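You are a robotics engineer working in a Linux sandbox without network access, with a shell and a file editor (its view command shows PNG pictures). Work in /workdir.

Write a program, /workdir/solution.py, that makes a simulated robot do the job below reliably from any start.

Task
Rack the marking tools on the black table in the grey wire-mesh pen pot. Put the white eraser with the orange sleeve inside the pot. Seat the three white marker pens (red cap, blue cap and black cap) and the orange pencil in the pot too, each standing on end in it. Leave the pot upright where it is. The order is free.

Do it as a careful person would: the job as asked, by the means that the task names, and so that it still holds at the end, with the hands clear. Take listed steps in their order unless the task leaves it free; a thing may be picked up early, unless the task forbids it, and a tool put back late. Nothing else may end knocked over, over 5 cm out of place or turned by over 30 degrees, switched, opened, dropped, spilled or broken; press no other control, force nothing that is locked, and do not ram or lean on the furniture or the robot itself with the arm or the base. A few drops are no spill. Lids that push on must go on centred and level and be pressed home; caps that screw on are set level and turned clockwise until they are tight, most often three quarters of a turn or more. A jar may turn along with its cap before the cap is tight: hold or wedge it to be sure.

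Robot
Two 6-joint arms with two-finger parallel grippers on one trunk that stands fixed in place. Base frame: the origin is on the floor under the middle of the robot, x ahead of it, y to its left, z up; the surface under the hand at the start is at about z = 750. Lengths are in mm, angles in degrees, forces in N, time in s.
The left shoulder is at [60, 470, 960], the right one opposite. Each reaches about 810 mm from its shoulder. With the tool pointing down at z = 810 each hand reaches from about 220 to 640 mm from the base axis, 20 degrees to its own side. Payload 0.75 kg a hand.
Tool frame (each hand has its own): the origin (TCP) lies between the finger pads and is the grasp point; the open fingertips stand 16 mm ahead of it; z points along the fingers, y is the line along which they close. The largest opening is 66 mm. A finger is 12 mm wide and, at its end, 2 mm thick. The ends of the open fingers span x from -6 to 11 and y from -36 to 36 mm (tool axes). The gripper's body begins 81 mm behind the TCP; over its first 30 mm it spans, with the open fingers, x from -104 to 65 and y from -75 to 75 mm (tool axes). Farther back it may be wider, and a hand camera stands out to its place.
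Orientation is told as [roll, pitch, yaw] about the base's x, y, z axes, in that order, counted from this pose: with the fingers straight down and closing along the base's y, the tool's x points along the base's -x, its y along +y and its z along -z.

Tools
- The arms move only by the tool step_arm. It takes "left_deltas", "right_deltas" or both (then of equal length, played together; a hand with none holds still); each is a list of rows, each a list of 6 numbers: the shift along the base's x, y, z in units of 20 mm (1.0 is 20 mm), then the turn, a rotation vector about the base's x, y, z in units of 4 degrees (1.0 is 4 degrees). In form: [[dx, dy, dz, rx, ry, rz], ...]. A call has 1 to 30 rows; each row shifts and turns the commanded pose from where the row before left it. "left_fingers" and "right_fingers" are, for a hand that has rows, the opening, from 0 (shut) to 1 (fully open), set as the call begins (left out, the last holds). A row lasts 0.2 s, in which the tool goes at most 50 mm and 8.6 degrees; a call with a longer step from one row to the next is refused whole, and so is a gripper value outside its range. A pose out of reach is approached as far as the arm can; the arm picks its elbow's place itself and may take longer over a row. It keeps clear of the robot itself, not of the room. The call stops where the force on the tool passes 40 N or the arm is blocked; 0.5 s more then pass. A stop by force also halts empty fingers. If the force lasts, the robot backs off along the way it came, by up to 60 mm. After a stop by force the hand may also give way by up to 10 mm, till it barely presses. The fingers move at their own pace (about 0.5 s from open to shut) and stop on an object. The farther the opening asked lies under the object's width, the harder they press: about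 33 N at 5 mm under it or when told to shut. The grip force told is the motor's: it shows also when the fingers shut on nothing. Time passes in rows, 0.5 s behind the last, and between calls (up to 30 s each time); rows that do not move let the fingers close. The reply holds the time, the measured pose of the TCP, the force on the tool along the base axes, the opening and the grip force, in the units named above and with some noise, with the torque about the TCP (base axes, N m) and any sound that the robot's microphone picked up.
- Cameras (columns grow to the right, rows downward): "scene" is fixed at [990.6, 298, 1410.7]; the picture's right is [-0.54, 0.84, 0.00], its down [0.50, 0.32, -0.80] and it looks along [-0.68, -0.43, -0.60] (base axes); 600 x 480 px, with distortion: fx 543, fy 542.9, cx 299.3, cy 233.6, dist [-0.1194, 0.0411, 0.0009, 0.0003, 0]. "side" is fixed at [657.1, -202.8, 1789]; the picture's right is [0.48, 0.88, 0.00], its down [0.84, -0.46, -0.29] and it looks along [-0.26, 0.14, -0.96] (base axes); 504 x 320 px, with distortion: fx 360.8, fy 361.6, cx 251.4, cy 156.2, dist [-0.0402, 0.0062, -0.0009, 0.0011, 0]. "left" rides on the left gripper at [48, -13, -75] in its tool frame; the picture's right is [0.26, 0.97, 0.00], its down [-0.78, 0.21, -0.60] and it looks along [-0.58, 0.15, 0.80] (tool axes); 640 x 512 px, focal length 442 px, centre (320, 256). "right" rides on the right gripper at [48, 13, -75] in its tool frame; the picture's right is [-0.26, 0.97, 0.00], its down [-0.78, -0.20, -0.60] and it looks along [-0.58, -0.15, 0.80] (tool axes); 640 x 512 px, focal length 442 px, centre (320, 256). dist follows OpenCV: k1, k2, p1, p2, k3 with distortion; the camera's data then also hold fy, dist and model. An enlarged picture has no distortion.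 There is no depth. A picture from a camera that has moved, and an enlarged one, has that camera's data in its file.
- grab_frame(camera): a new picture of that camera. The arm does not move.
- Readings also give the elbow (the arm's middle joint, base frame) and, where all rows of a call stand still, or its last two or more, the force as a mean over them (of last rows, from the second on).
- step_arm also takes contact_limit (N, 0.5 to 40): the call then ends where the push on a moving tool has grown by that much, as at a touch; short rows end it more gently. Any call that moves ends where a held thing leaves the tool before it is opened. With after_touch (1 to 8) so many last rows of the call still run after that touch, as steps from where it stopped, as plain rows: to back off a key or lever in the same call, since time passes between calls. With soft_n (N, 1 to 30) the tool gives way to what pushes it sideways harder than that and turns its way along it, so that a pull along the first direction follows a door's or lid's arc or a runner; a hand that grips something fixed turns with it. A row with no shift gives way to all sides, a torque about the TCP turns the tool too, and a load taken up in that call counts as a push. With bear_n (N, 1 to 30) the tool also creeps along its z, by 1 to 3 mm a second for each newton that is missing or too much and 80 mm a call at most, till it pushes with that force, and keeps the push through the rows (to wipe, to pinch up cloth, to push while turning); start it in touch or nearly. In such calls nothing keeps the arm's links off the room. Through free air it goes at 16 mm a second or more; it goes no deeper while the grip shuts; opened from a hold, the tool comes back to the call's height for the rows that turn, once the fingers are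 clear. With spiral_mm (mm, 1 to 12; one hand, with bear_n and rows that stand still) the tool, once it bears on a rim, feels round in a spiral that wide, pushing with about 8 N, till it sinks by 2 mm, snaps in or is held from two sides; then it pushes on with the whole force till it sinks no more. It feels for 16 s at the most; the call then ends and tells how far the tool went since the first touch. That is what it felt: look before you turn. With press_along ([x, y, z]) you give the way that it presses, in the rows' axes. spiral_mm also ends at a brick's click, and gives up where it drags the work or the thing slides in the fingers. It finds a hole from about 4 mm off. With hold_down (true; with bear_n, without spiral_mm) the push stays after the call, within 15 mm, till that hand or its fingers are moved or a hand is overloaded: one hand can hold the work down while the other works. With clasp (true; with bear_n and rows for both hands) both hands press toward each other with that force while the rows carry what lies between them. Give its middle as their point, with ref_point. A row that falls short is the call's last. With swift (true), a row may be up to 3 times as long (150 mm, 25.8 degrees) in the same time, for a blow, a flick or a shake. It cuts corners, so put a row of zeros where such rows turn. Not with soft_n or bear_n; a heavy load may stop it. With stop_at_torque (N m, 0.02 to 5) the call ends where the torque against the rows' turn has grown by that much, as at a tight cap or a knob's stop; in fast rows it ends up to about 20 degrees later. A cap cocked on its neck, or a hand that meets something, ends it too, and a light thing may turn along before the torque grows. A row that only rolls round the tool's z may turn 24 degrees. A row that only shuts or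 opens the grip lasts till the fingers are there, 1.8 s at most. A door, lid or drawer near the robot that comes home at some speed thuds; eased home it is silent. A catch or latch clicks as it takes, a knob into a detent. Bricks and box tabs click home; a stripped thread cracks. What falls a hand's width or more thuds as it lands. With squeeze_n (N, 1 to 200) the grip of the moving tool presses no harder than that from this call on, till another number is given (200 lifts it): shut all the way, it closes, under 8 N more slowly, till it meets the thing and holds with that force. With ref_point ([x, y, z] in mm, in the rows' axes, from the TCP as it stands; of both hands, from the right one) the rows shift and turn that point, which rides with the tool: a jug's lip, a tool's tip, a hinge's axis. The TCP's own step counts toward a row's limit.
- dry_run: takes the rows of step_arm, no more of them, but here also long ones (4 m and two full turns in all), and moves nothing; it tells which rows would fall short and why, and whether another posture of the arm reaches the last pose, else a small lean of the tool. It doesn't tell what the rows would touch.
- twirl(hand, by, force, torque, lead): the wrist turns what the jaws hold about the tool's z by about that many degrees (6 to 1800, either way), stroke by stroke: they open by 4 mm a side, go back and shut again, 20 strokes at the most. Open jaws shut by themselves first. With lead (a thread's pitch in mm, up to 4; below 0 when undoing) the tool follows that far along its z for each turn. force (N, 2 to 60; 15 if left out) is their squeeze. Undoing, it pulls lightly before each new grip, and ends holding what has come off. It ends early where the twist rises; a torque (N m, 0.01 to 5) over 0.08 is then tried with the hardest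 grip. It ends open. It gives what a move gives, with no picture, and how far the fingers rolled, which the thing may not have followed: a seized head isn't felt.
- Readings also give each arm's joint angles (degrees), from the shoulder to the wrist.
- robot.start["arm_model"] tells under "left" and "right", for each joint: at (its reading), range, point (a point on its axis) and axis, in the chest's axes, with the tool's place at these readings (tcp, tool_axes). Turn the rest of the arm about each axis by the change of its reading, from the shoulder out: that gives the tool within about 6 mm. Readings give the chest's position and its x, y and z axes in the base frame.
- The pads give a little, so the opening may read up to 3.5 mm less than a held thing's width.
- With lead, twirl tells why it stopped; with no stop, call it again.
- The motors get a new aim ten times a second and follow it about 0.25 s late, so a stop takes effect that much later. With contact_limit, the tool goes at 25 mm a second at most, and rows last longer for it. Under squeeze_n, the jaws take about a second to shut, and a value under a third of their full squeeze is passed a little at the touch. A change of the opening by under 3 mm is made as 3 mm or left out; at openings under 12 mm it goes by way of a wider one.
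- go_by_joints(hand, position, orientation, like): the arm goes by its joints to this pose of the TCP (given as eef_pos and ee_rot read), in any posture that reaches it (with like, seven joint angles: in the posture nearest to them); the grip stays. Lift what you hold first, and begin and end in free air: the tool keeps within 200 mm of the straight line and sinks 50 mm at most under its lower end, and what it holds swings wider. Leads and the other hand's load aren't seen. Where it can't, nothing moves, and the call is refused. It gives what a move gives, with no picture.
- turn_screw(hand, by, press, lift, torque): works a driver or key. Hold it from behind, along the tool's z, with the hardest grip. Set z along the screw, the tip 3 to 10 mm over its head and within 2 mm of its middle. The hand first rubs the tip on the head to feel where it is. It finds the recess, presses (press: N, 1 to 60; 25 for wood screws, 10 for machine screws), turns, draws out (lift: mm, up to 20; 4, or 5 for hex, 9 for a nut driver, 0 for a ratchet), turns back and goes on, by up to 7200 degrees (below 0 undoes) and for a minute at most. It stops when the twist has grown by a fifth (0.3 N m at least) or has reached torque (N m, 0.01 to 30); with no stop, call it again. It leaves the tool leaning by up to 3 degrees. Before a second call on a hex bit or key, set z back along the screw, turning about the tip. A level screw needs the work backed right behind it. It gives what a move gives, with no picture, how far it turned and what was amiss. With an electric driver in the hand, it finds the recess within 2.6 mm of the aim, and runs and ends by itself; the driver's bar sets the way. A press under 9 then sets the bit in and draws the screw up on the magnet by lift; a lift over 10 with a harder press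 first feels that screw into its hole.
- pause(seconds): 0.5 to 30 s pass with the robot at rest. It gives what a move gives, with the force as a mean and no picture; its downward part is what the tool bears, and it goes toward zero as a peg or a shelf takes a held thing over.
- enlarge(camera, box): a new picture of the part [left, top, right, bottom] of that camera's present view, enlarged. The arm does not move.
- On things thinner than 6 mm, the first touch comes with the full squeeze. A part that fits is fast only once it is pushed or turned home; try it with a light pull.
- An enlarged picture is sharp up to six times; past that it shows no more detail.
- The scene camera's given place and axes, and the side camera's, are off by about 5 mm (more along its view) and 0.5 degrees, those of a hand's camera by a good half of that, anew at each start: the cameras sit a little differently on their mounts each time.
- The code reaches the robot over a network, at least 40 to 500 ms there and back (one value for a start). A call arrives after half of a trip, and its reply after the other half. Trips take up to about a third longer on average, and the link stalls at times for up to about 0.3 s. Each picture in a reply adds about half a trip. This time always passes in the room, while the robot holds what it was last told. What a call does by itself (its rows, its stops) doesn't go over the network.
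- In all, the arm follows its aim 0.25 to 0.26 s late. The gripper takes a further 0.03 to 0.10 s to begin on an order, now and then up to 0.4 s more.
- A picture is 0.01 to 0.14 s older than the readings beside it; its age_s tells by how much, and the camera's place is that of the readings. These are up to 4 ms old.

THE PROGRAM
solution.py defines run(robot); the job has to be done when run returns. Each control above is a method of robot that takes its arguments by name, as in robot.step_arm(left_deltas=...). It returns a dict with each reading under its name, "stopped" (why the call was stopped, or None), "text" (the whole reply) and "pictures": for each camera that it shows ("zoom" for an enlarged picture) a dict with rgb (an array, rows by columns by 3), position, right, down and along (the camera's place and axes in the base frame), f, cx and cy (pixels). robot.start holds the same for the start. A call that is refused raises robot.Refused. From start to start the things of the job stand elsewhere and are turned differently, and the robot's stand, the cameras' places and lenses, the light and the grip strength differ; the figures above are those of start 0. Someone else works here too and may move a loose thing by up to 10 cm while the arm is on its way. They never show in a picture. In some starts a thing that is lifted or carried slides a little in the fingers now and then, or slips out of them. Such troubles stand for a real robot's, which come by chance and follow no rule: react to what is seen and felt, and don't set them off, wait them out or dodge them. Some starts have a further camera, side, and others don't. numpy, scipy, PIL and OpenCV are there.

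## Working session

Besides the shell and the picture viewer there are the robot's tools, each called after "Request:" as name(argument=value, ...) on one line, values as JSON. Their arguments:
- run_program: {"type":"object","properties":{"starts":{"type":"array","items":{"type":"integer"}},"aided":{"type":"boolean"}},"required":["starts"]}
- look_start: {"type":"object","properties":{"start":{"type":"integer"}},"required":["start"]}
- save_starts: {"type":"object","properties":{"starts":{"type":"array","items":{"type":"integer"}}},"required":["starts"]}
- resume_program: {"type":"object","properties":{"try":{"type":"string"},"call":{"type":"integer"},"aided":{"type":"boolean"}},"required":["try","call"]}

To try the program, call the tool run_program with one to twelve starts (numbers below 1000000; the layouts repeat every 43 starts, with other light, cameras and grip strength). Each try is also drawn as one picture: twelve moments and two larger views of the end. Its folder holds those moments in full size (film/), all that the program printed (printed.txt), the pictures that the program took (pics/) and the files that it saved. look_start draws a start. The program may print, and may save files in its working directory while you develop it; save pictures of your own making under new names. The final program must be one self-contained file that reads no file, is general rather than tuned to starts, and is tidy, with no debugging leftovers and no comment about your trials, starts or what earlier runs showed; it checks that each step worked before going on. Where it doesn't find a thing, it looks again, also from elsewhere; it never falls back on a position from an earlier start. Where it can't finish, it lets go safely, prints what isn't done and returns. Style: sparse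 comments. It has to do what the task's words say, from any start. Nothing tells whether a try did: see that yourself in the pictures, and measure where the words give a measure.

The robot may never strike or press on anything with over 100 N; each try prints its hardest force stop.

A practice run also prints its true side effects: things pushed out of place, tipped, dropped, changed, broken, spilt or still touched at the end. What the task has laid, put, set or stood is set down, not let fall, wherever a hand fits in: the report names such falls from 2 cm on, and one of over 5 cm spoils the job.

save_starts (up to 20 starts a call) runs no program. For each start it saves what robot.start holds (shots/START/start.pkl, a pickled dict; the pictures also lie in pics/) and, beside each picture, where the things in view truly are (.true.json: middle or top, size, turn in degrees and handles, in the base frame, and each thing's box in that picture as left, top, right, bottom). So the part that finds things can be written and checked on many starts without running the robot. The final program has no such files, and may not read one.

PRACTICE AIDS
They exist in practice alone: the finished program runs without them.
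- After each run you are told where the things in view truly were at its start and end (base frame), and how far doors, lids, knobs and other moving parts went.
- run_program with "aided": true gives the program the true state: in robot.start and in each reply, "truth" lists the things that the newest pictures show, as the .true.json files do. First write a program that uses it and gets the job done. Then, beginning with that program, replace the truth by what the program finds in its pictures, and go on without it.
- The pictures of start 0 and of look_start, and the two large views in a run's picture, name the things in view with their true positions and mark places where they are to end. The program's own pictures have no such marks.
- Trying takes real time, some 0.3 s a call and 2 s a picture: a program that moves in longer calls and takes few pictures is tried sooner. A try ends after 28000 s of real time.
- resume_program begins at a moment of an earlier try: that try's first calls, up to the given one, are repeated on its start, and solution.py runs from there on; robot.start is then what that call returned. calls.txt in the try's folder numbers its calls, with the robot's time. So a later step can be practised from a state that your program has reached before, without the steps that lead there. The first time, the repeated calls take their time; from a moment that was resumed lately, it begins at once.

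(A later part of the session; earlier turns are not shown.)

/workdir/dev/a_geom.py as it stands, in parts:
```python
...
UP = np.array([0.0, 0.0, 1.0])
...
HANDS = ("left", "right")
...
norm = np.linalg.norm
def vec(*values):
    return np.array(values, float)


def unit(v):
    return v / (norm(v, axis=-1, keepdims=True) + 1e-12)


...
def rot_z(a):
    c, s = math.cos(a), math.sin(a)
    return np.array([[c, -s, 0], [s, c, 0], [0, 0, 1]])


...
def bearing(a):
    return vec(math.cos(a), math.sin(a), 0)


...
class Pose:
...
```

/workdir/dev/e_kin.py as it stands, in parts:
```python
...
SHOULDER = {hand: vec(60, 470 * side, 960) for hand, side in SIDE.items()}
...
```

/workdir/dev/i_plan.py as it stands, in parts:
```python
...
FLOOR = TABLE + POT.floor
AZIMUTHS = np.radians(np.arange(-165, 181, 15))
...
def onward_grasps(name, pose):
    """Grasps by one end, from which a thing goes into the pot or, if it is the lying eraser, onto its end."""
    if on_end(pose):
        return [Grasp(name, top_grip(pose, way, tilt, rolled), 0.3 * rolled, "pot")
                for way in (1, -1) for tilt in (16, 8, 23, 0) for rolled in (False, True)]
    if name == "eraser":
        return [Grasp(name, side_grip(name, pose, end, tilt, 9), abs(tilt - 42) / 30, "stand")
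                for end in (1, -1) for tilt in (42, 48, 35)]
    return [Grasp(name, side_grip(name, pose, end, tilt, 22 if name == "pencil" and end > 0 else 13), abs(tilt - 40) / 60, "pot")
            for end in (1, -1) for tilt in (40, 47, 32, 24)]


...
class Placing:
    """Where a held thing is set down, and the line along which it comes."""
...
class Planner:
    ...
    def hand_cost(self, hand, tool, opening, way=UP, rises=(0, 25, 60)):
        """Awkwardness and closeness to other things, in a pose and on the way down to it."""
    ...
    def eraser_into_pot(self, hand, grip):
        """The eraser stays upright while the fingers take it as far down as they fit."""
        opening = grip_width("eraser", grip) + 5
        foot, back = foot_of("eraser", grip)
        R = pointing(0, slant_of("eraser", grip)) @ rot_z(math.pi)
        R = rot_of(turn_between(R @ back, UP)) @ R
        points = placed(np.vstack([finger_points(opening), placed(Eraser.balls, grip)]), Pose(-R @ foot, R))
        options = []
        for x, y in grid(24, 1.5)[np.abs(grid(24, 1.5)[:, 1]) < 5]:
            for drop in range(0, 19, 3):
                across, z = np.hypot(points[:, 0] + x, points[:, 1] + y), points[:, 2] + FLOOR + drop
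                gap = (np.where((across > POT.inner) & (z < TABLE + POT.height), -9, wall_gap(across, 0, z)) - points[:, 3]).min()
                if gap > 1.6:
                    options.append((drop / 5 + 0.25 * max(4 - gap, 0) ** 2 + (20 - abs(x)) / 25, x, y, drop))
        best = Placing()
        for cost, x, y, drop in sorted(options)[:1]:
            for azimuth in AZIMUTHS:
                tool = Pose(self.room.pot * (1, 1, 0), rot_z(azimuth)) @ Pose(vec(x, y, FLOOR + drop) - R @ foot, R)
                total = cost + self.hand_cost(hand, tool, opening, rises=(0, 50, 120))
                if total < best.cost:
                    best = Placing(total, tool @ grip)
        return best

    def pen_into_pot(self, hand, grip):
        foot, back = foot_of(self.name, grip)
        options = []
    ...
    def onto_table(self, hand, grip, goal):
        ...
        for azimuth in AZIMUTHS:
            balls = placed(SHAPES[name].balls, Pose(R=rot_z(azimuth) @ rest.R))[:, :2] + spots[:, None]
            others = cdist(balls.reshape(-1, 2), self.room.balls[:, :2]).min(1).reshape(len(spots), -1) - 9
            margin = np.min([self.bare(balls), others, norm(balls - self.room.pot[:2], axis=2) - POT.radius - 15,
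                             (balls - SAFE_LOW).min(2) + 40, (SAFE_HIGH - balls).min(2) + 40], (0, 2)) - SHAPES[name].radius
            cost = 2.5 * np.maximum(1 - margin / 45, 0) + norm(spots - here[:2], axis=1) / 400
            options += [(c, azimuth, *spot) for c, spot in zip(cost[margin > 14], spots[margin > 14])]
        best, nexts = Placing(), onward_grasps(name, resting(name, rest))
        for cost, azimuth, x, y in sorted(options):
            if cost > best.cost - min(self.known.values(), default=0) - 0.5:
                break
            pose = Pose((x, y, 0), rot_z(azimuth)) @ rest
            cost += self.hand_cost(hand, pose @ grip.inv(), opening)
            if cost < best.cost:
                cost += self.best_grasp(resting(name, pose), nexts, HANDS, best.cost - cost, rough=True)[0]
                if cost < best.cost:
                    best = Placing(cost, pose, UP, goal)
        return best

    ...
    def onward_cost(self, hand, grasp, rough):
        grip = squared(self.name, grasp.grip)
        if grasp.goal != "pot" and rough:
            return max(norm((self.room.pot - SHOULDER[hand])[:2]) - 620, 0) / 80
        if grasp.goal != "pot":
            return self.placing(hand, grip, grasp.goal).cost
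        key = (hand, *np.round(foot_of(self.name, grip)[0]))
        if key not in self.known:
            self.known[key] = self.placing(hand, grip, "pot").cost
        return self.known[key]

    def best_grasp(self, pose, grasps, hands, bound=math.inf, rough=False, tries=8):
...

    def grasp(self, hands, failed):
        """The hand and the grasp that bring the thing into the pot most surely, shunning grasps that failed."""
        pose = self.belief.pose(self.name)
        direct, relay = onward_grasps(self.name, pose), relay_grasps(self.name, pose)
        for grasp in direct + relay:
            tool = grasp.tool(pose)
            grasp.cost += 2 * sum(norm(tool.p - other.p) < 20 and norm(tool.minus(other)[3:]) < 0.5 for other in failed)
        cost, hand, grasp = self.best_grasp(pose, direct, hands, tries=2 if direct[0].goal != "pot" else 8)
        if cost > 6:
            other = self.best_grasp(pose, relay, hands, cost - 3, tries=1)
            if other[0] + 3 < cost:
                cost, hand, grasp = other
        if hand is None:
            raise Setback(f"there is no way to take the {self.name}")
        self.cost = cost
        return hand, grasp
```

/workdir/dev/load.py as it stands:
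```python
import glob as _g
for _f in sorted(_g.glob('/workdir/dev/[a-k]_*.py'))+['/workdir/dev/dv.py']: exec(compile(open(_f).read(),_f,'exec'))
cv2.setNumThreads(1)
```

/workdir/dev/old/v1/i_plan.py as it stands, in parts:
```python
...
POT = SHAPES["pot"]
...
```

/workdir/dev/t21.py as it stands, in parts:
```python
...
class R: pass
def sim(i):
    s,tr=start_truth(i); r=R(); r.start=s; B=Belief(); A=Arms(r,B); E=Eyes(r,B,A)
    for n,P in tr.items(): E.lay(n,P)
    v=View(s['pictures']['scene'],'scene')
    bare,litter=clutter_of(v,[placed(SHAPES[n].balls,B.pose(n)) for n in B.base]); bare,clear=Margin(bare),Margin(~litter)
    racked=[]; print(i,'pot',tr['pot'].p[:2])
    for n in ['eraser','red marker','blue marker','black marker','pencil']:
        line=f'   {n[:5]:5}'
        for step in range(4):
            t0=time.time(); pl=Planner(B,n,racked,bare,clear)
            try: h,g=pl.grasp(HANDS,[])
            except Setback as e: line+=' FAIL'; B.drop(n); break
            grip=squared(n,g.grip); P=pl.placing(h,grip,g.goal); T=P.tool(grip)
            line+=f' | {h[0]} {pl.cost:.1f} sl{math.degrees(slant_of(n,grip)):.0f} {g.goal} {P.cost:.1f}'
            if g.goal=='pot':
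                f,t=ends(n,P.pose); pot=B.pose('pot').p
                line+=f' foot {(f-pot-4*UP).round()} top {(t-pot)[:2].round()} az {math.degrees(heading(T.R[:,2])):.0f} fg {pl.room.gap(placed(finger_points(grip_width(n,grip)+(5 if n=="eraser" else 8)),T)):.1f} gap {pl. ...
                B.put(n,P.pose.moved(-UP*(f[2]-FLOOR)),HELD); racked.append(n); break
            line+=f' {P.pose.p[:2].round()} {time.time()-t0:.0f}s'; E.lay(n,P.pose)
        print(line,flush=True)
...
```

```bash
cd /workdir/dev && (python3 t21.py $(seq 4 16) > /tmp/o1.txt & python3 t21.py $(seq 17 29) > /tmp/o2.txt; wait); cat /tmp/o1.txt /tmp/o2.txt | sed -E 's/ +/ /g; s/\. / /g; s/\.\]/]/g' | awk '{ if ($0 ~ /pot \[/ || $0 ~ /FAIL/ || $0 ~ /erase/ || $0 ~ /pot ([2-9]|[1-9][0-9])\./ || $0 ~ /[lr] ([5-9]|[1-9][0-9])\./ || $0 ~ / [1-9][0-9]s/) print }'
```

```text
4 pot [442 229]
 erase | r 1.3 sl48 stand 1.2 [390 60] 1s | l 1.0 sl-8 pot 1.0 foot [0 6 0] top [0 6] az 90 fg 3.5 gap 19.4 0s
 black | r 4.5 sl66 pot 4.3 foot [-20 8 0] top [-20 -21] az 48 fg 1.7 gap 4.5 0s
5 pot [ 450 -180]
 erase | r 1.3 sl55 stand 1.1 [ 390 -330] 1s | r 1.0 sl-8 pot 1.0 foot [6 0 0] top [6 0] az -0 fg 3.5 gap 19.4 0s
 blue | l 5.6 sl66 pot 2.3 foot [-12 20 0] top [-12 20] az -30 fg 3.7 gap 4.9 0s
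6 pot [462 193]
 erase | l 1.3 sl48 stand 1.3 [450 60] 1s | l 1.1 sl-8 pot 1.0 foot [6 0 0] top [6 0] az -0 fg 3.5 gap 19.4 0s
7 pot [532 161]
 erase | l 3.1 sl48 stand 1.3 [390 60] 1s | l 1.1 sl-8 pot 1.1 foot [ 5 -3 0] top [ 5 -3] az -30 fg 3.5 gap 19.5 0s
8 pot [464 238]
 erase | l 2.2 sl55 stand 1.9 [420 -30] 1s | l 1.7 sl-23 pot 1.7 foot [ 0 -20 6] top [ 0 -20] az -90 fg 3.6 gap 5.9 0s
9 pot [499 266]
 erase | l 0.9 sl-102 lay 0.8 [480 60] 0s | r 1.4 sl48 stand 1.2 [480 60] 1s | l 1.2 sl-8 pot 1.0 foot [ 4 -4 0] top [ 4 -4] az -45 fg 3.5 gap 19.4 0s
10 pot [ 400 -192]
 erase | r 2.3 sl48 stand 1.5 [ 450 -360] 1s | r 1.0 sl-8 pot 1.0 foot [6 0 0] top [6 0] az -0 fg 3.5 gap 19.4 0s
 blue | l 2.2 sl58 pot 2.0 foot [-20 12 0] top [-20 12] az -45 fg 6.9 gap 4.9 0s
11 pot [ 400 -121]
 erase | r 1.3 sl48 stand 1.3 [ 390 -330] 1s | r 1.0 sl-8 pot 1.0 foot [6 0 0] top [6 0] az -0 fg 3.5 gap 19.4 0s
12 pot [398 105]
 erase | l 0.9 sl54 lay 0.3 [540 150] 0s | l 1.1 sl48 stand 1.1 [540 150] 1s | l 1.1 sl-8 pot 1.0 foot [5 3 0] top [5 3] az 30 fg 3.5 gap 19.4 0s
13 pot [456 128]
 erase | l 0.8 sl-102 lay 0.3 [570 180] 0s | l 1.5 sl48 stand 1.5 [570 180] 1s | l 1.4 sl-16 pot 1.3 foot [13 -3 3] top [13 -3] az -15 fg 3.6 gap 12.0 0s
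14 pot [500 35]
 erase | r 2.1 sl-102 lay 2.1 [ 510 -180] 1s | r 3.4 sl55 stand 2.6 [420 -60] 7s | l 2.2 sl-23 pot 1.8 foot [ 14 -14 6] top [ 14 -14] az -45 fg 3.6 gap 5.9 0s
15 pot [493 43]
 erase | r 3.1 sl48 stand 2.7 [360 -90] 32s | l 1.7 sl-23 pot 1.7 foot [ 14 -14 6] top [ 14 -14] az -45 fg 3.6 gap 5.9 0s
16 pot [450 -61]
 erase | r 1.6 sl55 stand 1.3 [ 390 -210] 1s | r 1.1 sl-8 pot 1.1 foot [4 4 0] top [4 4] az 45 fg 3.5 gap 19.5 0s
17 pot [630 172]
 erase | l 2.7 sl-102 lay 0.5 [510 90] 0s | l 4.6 sl-102 lay 4.6 [510 90] 26s | l 5.0 sl-102 lay 4.5 [510 90] 24s | l 5.0 sl-102 lay 4.5 [510 90] 24s
18 pot [580 186]
 erase | r 2.2 sl48 stand 1.9 [510 30] 1s | l 1.7 sl-23 pot 1.7 foot [ 17 -10 6] top [ 17 -10] az -30 fg 3.6 gap 6.0 0s
19 pot [ 500 -124]
 erase | r 1.5 sl48 stand 1.2 [ 570 -360] 1s | r 1.1 sl-8 pot 1.1 foot [4 4 0] top [4 4] az 45 fg 3.5 gap 19.5 0s
20 pot [581 128]
 erase | l 3.7 sl55 stand 2.4 [480 0] 1s | l 2.2 sl-23 pot 1.9 foot [ 17 -10 6] top [ 17 -10] az -30 fg 3.6 gap 6.0 0s
 black | r 5.7 sl66 pot 5.0 foot [-8 4 14] top [-32 -10] az 30 fg 4.5 gap 6.1 0s
21 pot [ 500 -104]
 erase | r 1.4 sl48 stand 1.4 [ 570 -210] 1s | r 1.2 sl-8 pot 1.2 foot [4 4 0] top [4 4] az 45 fg 3.5 gap 19.5 0s
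22 pot [455 41]
 erase | r 4.2 sl55 stand 2.8 [360 -60] 24s | l 1.9 sl-23 pot 1.7 foot [ 10 -17 6] top [ 10 -17] az -60 fg 3.6 gap 5.9 0s
23 pot [519 162]
 erase | r 3.1 sl42 stand 2.2 [450 -30] 6s | l 1.9 sl-23 pot 1.7 foot [ 0 -20 6] top [ 0 -20] az -90 fg 3.6 gap 5.9 0s
24 pot [529 111]
 erase | r 0.5 sl-102 lay 0.5 [420 -30] 0s | l 2.1 sl55 stand 1.8 [420 -30] 1s | l 1.8 sl-23 pot 1.7 foot [ 17 -10 6] top [ 17 -10] az -30 fg 3.6 gap 6.0 0s
25 pot [573 90]
 erase | r 4.5 sl54 lay 4.1 [480 -60] 76s | r 3.0 sl-102 lay 3.0 [480 -60] 33s | r 3.0 sl-102 lay 3.0 [480 -60] 33s | r 3.0 sl-102 lay 3.0 [480 -60] 32s
26 pot [500 -78]
 erase | r 2.0 sl48 stand 1.5 [ 570 -240] 1s | r 1.4 sl-16 pot 1.4 foot [10 10 3] top [10 10] az 45 fg 3.6 gap 11.9 0s
27 pot [400 -11]
 erase | r 2.0 sl48 stand 1.4 [ 480 -120] 1s | r 1.2 sl-8 pot 1.2 foot [3 5 0] top [3 5] az 60 fg 3.5 gap 19.4 0s
28 pot [484 72]
 erase | r 4.7 sl48 stand 2.6 [420 -60] 9s | l 2.0 sl-23 pot 1.7 foot [ 10 -17 6] top [ 10 -17] az -60 fg 3.6 gap 5.9 0s
 penci | r 3.3 sl58 pot 3.1 foot [ 6 22 7] top [-30 22] az 13 fg 1.8 gap 4.3 1s
29 pot [537 149]
 erase | r 1.4 sl48 stand 1.3 [390 60] 1s | l 1.2 sl-8 pot 1.2 foot [ 5 -3 0] top [ 5 -3] az -30 fg 3.5 gap 19.5 0s
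```

```bash
cd /workdir/dev && python3 - <<'E'
def sub(f,a,b,n=1):
    s=open(f).read(); assert a in s,(f,a); open(f,'w').write(s.replace(a,b,n))
sub('i_plan.py','for tilt in (16, 8, 23, 0) for rolled','for tilt in (16, 8, 23, 0, 31, 40) for rolled')
sub('i_plan.py','for drop in range(0, 19, 3):','for drop in range(0, 28, 3):')
sub('i_plan.py','''                if gap > 1.6:
                    options.append((drop / 5 + 0.25 * max(4 - gap, 0) ** 2 + (20 - abs(x)) / 25, x, y, drop))
        best = Placing()
        for cost, x, y, drop in sorted(options)[:1]:
            for azimuth in AZIMUTHS:
                tool = Pose(self.room.pot * (1, 1, 0), rot_z(azimuth)) @ Pose(vec(x, y, FLOOR + drop) - R @ foot, R)
                total = cost + self.hand_cost(hand, tool, opening, rises=(0, 50, 120))
                if total < best.cost:
                    best = Placing(total, tool @ grip)
        return best
''','''                if gap > 1.6:
                    options.append((drop / 4 + 0.25 * max(4 - gap, 0) ** 2 + (20 - abs(x)) / 25, x, y, drop))
        best = Placing()
        for cost, x, y, drop in sorted(options)[:1]:
            slope = np.clip(R[0, 2] / R[2, 2], (-17 - x) / POT.height, (17 - x) / POT.height)
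            for azimuth in AZIMUTHS:
                tool = Pose(self.room.pot * (1, 1, 0), rot_z(azimuth)) @ Pose(vec(x, y, FLOOR + drop) - R @ foot, R)
                way = unit(slope * bearing(azimuth) + UP)
                total = cost + self.hand_cost(hand, tool, opening, way, (0, 15, 135))
                if total < best.cost:
                    best = Placing(total, tool @ grip, way)
        return best
''')
E
(python3 t21.py 14 15 17 18 > /tmp/o1.txt & python3 t21.py 20 22 25 28 1 > /tmp/o2.txt; wait); cat /tmp/o1.txt /tmp/o2.txt | sed -E 's/ +/ /g; s/\. / /g; s/\.\]/]/g' 
```

```text
14 pot [500 35]
 erase | r 2.1 sl-102 lay 2.1 [ 510 -180] 1s | r 4.5 sl55 stand 3.7 [ 510 -180] 1s | r 3.7 sl-31 pot 3.6 foot [15 15 12] top [15 15] az 45 fg 4.1 gap 4.5 0s
 red m | l 3.3 sl66 lay 0.5 [570 180] 0s | l 0.2 sl50 pot 0.2 foot [ 20 -10 0] top [ 20 -10] az -90 fg 19.6 gap 6.1 0s
 blue | l 0.8 sl50 pot 0.8 foot [ -5 -22 0] top [ -5 -22] az 0 fg 7.1 gap 5.4 0s
 black | r 0.1 sl50 pot 0.1 foot [-20 10 0] top [-20 10] az 15 fg 6.6 gap 6.1 0s
 penci | r 2.2 sl66 pot 1.8 foot [-16 -8 7] top [-34 -8] az 29 fg 5.4 gap 4.9 0s
15 pot [493 43]
 erase | r 4.6 sl48 stand 4.1 [ 540 -240] 1s | r 4.0 sl-31 pot 3.7 foot [15 15 12] top [15 15] az 45 fg 4.1 gap 4.5 0s
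 red m | l 2.1 sl-114 lay 0.6 [540 180] 0s | l 0.4 sl43 pot 0.1 foot [ 20 -10 0] top [ 20 -10] az -75 fg 20.7 gap 6.1 0s
 blue | l 3.0 sl66 pot 0.6 foot [ 0 -22 0] top [ 0 -22] az 15 fg 5.9 gap 5.6 0s
 black | r 0.1 sl50 pot 0.1 foot [-20 5 0] top [-20 5] az 15 fg 6.3 gap 7.8 0s
 penci | r 3.1 sl-102 lay 1.0 [ 330 -120] 1s | r 0.7 sl50 pot 0.6 foot [-12 -10 0] top [-21 -25] az 5 fg 6.4 gap 4.5 1s
17 pot [630 172]
 erase | l 2.7 sl-102 lay 0.5 [510 90] 0s | l 2.5 sl48 stand 2.5 [510 90] 1s | l 2.5 sl-23 pot 2.5 foot [ 18 -10 3] top [ 18 -10] az -30 fg 2.2 gap 4.4 1s
 red m | l 0.5 sl50 pot 0.5 foot [20 12 0] top [20 12] az -60 fg 19.5 gap 4.9 0s
 blue | l 0.8 sl50 pot 0.8 foot [ -2 -22 0] top [ -2 -22] az -0 fg 15.2 gap 5.8 0s
 black | l 0.2 sl58 pot 0.0 foot [-18 10 0] top [-18 10] az -75 fg 8.8 gap 8.3 0s
 penci | l 1.4 sl58 pot 1.1 foot [-12 -8 0] top [-28 -16] az 30 fg 2.0 gap 5.6 0s
18 pot [580 186]
 erase | r 2.0 sl48 stand 1.7 [420 0] 2s | l 1.5 sl-16 pot 1.5 foot [ 10 -10 3] top [ 10 -10] az -45 fg 3.6 gap 12.0 1s
 red m | l 1.1 sl43 pot 0.4 foot [20 10 0] top [20 10] az -75 fg 20.5 gap 5.7 0s
 blue | l 1.8 sl66 pot 1.1 foot [-10 -20 0] top [-10 -20] az -60 fg 6.5 gap 5.7 0s
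 black | l 0.2 sl58 pot 0.0 foot [-20 7 0] top [-20 7] az -90 fg 8.5 gap 7.1 0s
 penci | l 0.6 sl66 pot 0.4 foot [ 2 15 0] top [ 2 33] az -90 fg 9.2 gap 5.7 0s
20 pot [581 128]
 erase | l 5.2 sl55 stand 3.8 [510 0] 1s | l 3.7 sl-31 pot 3.3 foot [ 18 -10 12] top [ 18 -10] az -30 fg 4.1 gap 4.5 0s
 red m | l 2.8 sl66 lay 1.7 [480 -60] 0s | l 0.7 sl58 pot 0.5 foot [20 12 0] top [20 12] az -75 fg 18.6 gap 4.9 0s
 blue | l 0.8 sl50 pot 0.8 foot [ -2 -22 0] top [ -2 -22] az 0 fg 15.2 gap 5.8 0s
 black | r 5.7 sl66 pot 5.0 foot [-8 4 14] top [-32 -10] az 30 fg 4.5 gap 6.1 0s
 penci | l 0.7 sl58 pot 0.6 foot [ 2 18 0] top [-6 33] az -88 fg 10.1 gap 4.9 0s
22 pot [455 41]
 erase | r 4.4 sl55 stand 3.1 [ 480 -300] 1s | r 2.8 sl-23 pot 2.6 foot [15 15 3] top [15 15] az 45 fg 2.2 gap 4.5 0s
 red m | l 0.4 sl66 pot 0.1 foot [ 20 -10 0] top [ 20 -10] az -105 fg 17.9 gap 6.1 0s
 blue | l 0.9 sl58 pot 0.6 foot [ 0 -22 0] top [ 0 -22] az 15 fg 5.9 gap 5.6 0s
 black | r 1.1 sl43 pot 0.0 foot [-15 15 0] top [-15 15] az 30 fg 7.2 gap 7.2 0s
 penci | l 4.9 sl66 pot 1.6 foot [-16 -5 7] top [-34 -5] az -29 fg 5.6 gap 5.4 0s
25 pot [573 90]
 erase | r 3.7 sl48 stand 3.7 [420 -90] 3s | l 3.3 sl-31 pot 3.3 foot [ 18 -10 12] top [ 18 -10] az -30 fg 4.1 gap 4.4 0s
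 red m | l 0.7 sl50 pot 0.6 foot [20 13 0] top [20 13] az -75 fg 19.5 gap 4.9 0s
 blue | l 0.9 sl58 pot 0.7 foot [ -2 -22 0] top [ -2 -22] az -0 fg 15.2 gap 5.8 0s
 black | r 1.7 sl-90 lay 1.6 [ 360 -240] 0s | r 1.6 sl66 pot 1.3 foot [-20 8 0] top [-20 8] az 30 fg 4.3 gap 7.1 0s
 penci | l 3.6 sl43 pot 0.4 foot [-2 15 0] top [-2 33] az -90 fg 10.8 gap 5.7 0s
28 pot [484 72]
 erase | r 1.2 sl-102 lay 1.2 [ 510 -270] 1s | r 5.4 sl48 stand 5.4 [ 510 -270] 1s | r 5.4 sl-40 pot 5.3 foot [16 16 18] top [16 16] az 45 fg 3.1 gap 3.0 0s
 red m | l 0.1 sl50 pot 0.1 foot [ 20 -10 0] top [ 20 -10] az -90 fg 19.6 gap 6.1 0s
 blue | l 0.9 sl-90 lay 0.7 [420 240] 0s | l 0.6 sl50 pot 0.6 foot [ 0 -22 0] top [ 0 -22] az 15 fg 5.9 gap 5.6 0s
 black | r 0.1 sl50 pot 0.1 foot [-20 10 0] top [-20 10] az 30 fg 8.0 gap 6.1 0s
 penci | r 0.6 sl58 pot 0.4 foot [-12 -8 0] top [-28 -16] az 2 fg 6.6 gap 6.2 0s
1 pot [450 112]
 erase | r 1.2 sl-114 lay 1.1 [ 540 -120] 1s | r 1.2 sl-114 lay 1.0 [ 540 -120] 1s | r 1.2 sl-114 lay 1.0 [ 540 -120] 1s | r 1.2 sl-114 lay 1.0 [ 540 -120] 1s
 red m | l 0.2 sl-102 lay 0.2 [570 210] 0s | l 0.2 sl50 pot 0.2 foot [ 18 -15 0] top [ 18 -15] az -120 fg 19.5 gap 5.4 0s
 blue | l 0.5 sl50 pot 0.5 foot [22 8 0] top [22 8] az -105 fg 9.5 gap 4.7 0s
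 black | r 0.4 sl50 pot 0.1 foot [-18 -13 0] top [-18 -12] az 30 fg 11.6 gap 6.9 0s
 penci | l 0.8 sl43 pot 0.7 foot [-2 15 0] top [-2 33] az -90 fg 4.3 gap 5.7 2s
```

```bash
cd /workdir/dev && python3 - <<'E'
def sub(f,a,b,n=1):
    s=open(f).read(); assert a in s,(f,a); open(f,'w').write(s.replace(a,b,n))
sub('i_plan.py','''        for cost, azimuth, x, y in sorted(options):
            if cost > best.cost - min(self.known.values(), default=0) - 0.5:
''','''        least = min(grasp.cost + self.onward_cost(taker, grasp, True) for taker in HANDS for grasp in nexts)
        for cost, azimuth, x, y in sorted(options):
            if cost + least > best.cost - 0.5 or least == math.inf:
''')
sub('i_plan.py','''            return max(norm((self.room.pot - SHOULDER[hand])[:2]) - 620, 0) / 80
''','''            distances = {side: norm(self.room.pot - SHOULDER[side]) for side in HANDS}
            return 1 + min((distances[hand] - min(distances.values())) / 25, 2)
''')
sub('i_plan.py','''    def grasp(self, hands, failed):
''','''    def grasp(self, hands, failed, relays):
''')
sub('i_plan.py','''        if cost > 6:
            other = self.best_grasp(pose, relay, hands, cost - 3, tries=1)
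            if other[0] + 3 < cost:
                cost, hand, grasp = other
''','''        detour = 2.5 + 3 * relays
        if cost > detour + 1:
            other = self.best_grasp(pose, relay, hands, cost - detour, tries=1)
            if other[0] + detour < cost:
                cost, hand, grasp = other
''')
sub('t21.py','pl.grasp(HANDS,[])','pl.grasp(HANDS,[],step)')
E
(python3 t21.py $(seq 0 14) > /tmp/o1.txt & python3 t21.py $(seq 15 29) > /tmp/o2.txt; wait); cat /tmp/o1.txt /tmp/o2.txt | sed -E 's/ +/ /g; s/\. / /g; s/\.\]/]/g; s/ top \[[^]]*\]//' | awk '{ if ($0 ~ /pot \[/) printf "%s:", $1; else if ($0 ~ /FAIL/ || $0 ~ /erase/ || $0 ~ /pot ([2-9]|[1-9][0-9])\./ || $0 ~ /[lr] ([5-9]|[1-9][0-9])\./ || $0 ~ / [1-9][0-9]s/) print }'
```

```text
0: erase | r 2.8 sl54 lay 1.4 [ 570 -240] 0s | r 1.1 sl48 stand 1.1 [ 570 -240] 2s | r 1.0 sl-8 pot 1.0 foot [5 3 0] az 30 fg 3.5 gap 19.4 1s
1: erase | r 2.0 sl48 stand 2.0 [420 -30] 20s | l 1.6 sl-16 pot 1.5 foot [ 0 -14 3] az -90 fg 3.6 gap 11.9 0s
2: erase | l 1.5 sl-114 lay 1.3 [510 60] 0s | l 1.9 sl48 stand 1.5 [510 60] 2s | l 1.5 sl-16 pot 1.5 foot [10 10 3] az 45 fg 3.6 gap 12.0 1s
3: erase | l 2.5 sl-102 lay 2.0 [390 -30] 0s | r 1.5 sl48 stand 1.5 [390 -30] 2s | l 1.5 sl-16 pot 1.5 foot [ 10 -10 3] az -45 fg 3.6 gap 11.9 0s
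4: erase | r 1.3 sl48 stand 1.2 [390 60] 2s | l 1.0 sl-8 pot 1.0 foot [0 6 0] az 90 fg 3.5 gap 19.4 1s
5: erase | r 1.3 sl55 stand 1.1 [ 390 -330] 2s | r 1.0 sl-8 pot 1.0 foot [6 0 0] az -0 fg 3.5 gap 19.4 0s
6: erase | l 1.3 sl48 stand 1.3 [450 60] 2s | l 1.1 sl-8 pot 1.0 foot [6 0 0] az -0 fg 3.5 gap 19.4 1s
7: erase | l 3.0 sl48 stand 1.3 [390 60] 2s | l 1.0 sl-8 pot 1.0 foot [ 5 -3 0] az -30 fg 3.5 gap 19.5 0s
8: erase | l 2.1 sl48 stand 1.8 [390 -30] 4s | l 1.5 sl-16 pot 1.5 foot [ 0 -14 3] az -90 fg 3.6 gap 11.9 1s
9: erase | l 1.9 sl-102 lay 1.8 [480 60] 0s | r 1.4 sl48 stand 1.2 [480 60] 2s | l 1.2 sl-8 pot 1.0 foot [ 4 -4 0] az -45 fg 3.5 gap 19.4 1s
10: erase | r 2.3 sl48 stand 1.5 [ 450 -360] 2s | r 1.0 sl-8 pot 1.0 foot [6 0 0] az -0 fg 3.5 gap 19.4 0s
 blue | l 2.2 sl58 pot 2.0 foot [-20 12 0] az -45 fg 6.9 gap 4.9 0s
11: erase | r 1.3 sl48 stand 1.3 [ 390 -330] 2s | r 1.0 sl-8 pot 1.0 foot [6 0 0] az -0 fg 3.5 gap 19.4 0s
12: erase | l 1.9 sl54 lay 1.3 [540 150] 0s | l 1.1 sl48 stand 1.1 [540 150] 2s | l 1.1 sl-8 pot 1.0 foot [5 3 0] az 30 fg 3.5 gap 19.4 1s
13: erase | l 1.8 sl-102 lay 1.3 [570 180] 0s | l 1.6 sl48 stand 1.6 [570 180] 2s | l 1.5 sl-8 pot 1.0 foot [6 0 0] az 0 fg 3.5 gap 19.4 0s
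 black | r 3.2 sl58 pot 3.1 foot [-2 23 0] az 16 fg 1.6 gap 5.1 1s
14: erase | r 2.0 sl-102 lay 2.0 [420 -60] 8s | r 2.4 sl48 stand 2.4 [330 90] 5s | l 1.7 sl-16 pot 1.7 foot [ 10 -10 3] az -45 fg 3.6 gap 11.9 0s
15: erase | r 2.7 sl48 stand 2.3 [330 -60] 49s | l 1.7 sl-16 pot 1.5 foot [ 10 -10 3] az -45 fg 3.6 gap 12.0 0s
16: erase | r 1.5 sl55 stand 1.2 [ 390 -210] 2s | r 1.0 sl-8 pot 1.0 foot [4 4 0] az 45 fg 3.5 gap 19.5 0s
17: erase | l 3.4 sl-102 lay 1.2 [510 90] 0s | l 2.5 sl48 stand 2.5 [510 90] 1s | l 2.5 sl-23 pot 2.5 foot [ 18 -10 3] az -30 fg 2.2 gap 4.4 0s
18: erase | r 2.0 sl48 stand 1.7 [420 0] 2s | l 1.5 sl-16 pot 1.5 foot [ 10 -10 3] az -45 fg 3.6 gap 12.0 0s
19: erase | r 1.4 sl48 stand 1.1 [ 570 -360] 2s | r 1.0 sl-8 pot 1.0 foot [5 3 0] az 30 fg 3.5 gap 19.4 0s
20: erase | l 3.9 sl55 stand 2.5 [510 30] 2s | l 2.2 sl-23 pot 2.1 foot [ 18 -10 3] az -30 fg 2.2 gap 4.5 0s
21: erase | r 1.3 sl48 stand 1.3 [ 570 -210] 2s | r 1.1 sl-8 pot 1.1 foot [4 4 0] az 45 fg 3.5 gap 19.5 0s
22: erase | r 4.2 sl55 stand 2.9 [ 480 -300] 56s | r 2.6 sl-23 pot 2.6 foot [15 15 3] az 45 fg 2.2 gap 4.5 0s
23: erase | r 2.7 sl42 stand 1.9 [450 0] 13s | l 1.5 sl-16 pot 1.5 foot [12 7 3] az 30 fg 3.6 gap 12.0 1s
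24: erase | r 1.5 sl-102 lay 1.5 [420 -30] 0s | l 1.9 sl55 stand 1.6 [390 -30] 2s | l 1.6 sl-16 pot 1.5 foot [12 -7 3] az -30 fg 3.6 gap 12.0 0s
25: erase | l 2.9 sl48 stand 2.9 [390 -60] 3s | l 2.6 sl-23 pot 2.3 foot [ 18 -10 3] az -30 fg 2.2 gap 4.4 0s
26: erase | r 1.9 sl48 stand 1.4 [ 570 -240] 2s | r 1.3 sl-8 pot 1.3 foot [4 4 0] az 45 fg 3.5 gap 19.5 1s
27: erase | r 1.9 sl48 stand 1.3 [ 480 -120] 2s | r 1.1 sl-8 pot 1.1 foot [3 5 0] az 60 fg 3.5 gap 19.4 0s
28: erase | r 1.5 sl-102 lay 1.5 [480 -90] 14s | l 2.1 sl48 stand 1.8 [450 180] 10s | l 1.1 sl-8 pot 1.1 foot [ 4 -4 0] az -45 fg 3.5 gap 19.4 0s
29: erase | r 1.3 sl48 stand 1.2 [390 60] 2s | l 1.1 sl-8 pot 1.1 foot [ 5 -3 0] az -30 fg 3.5 gap 19.5 1s
```

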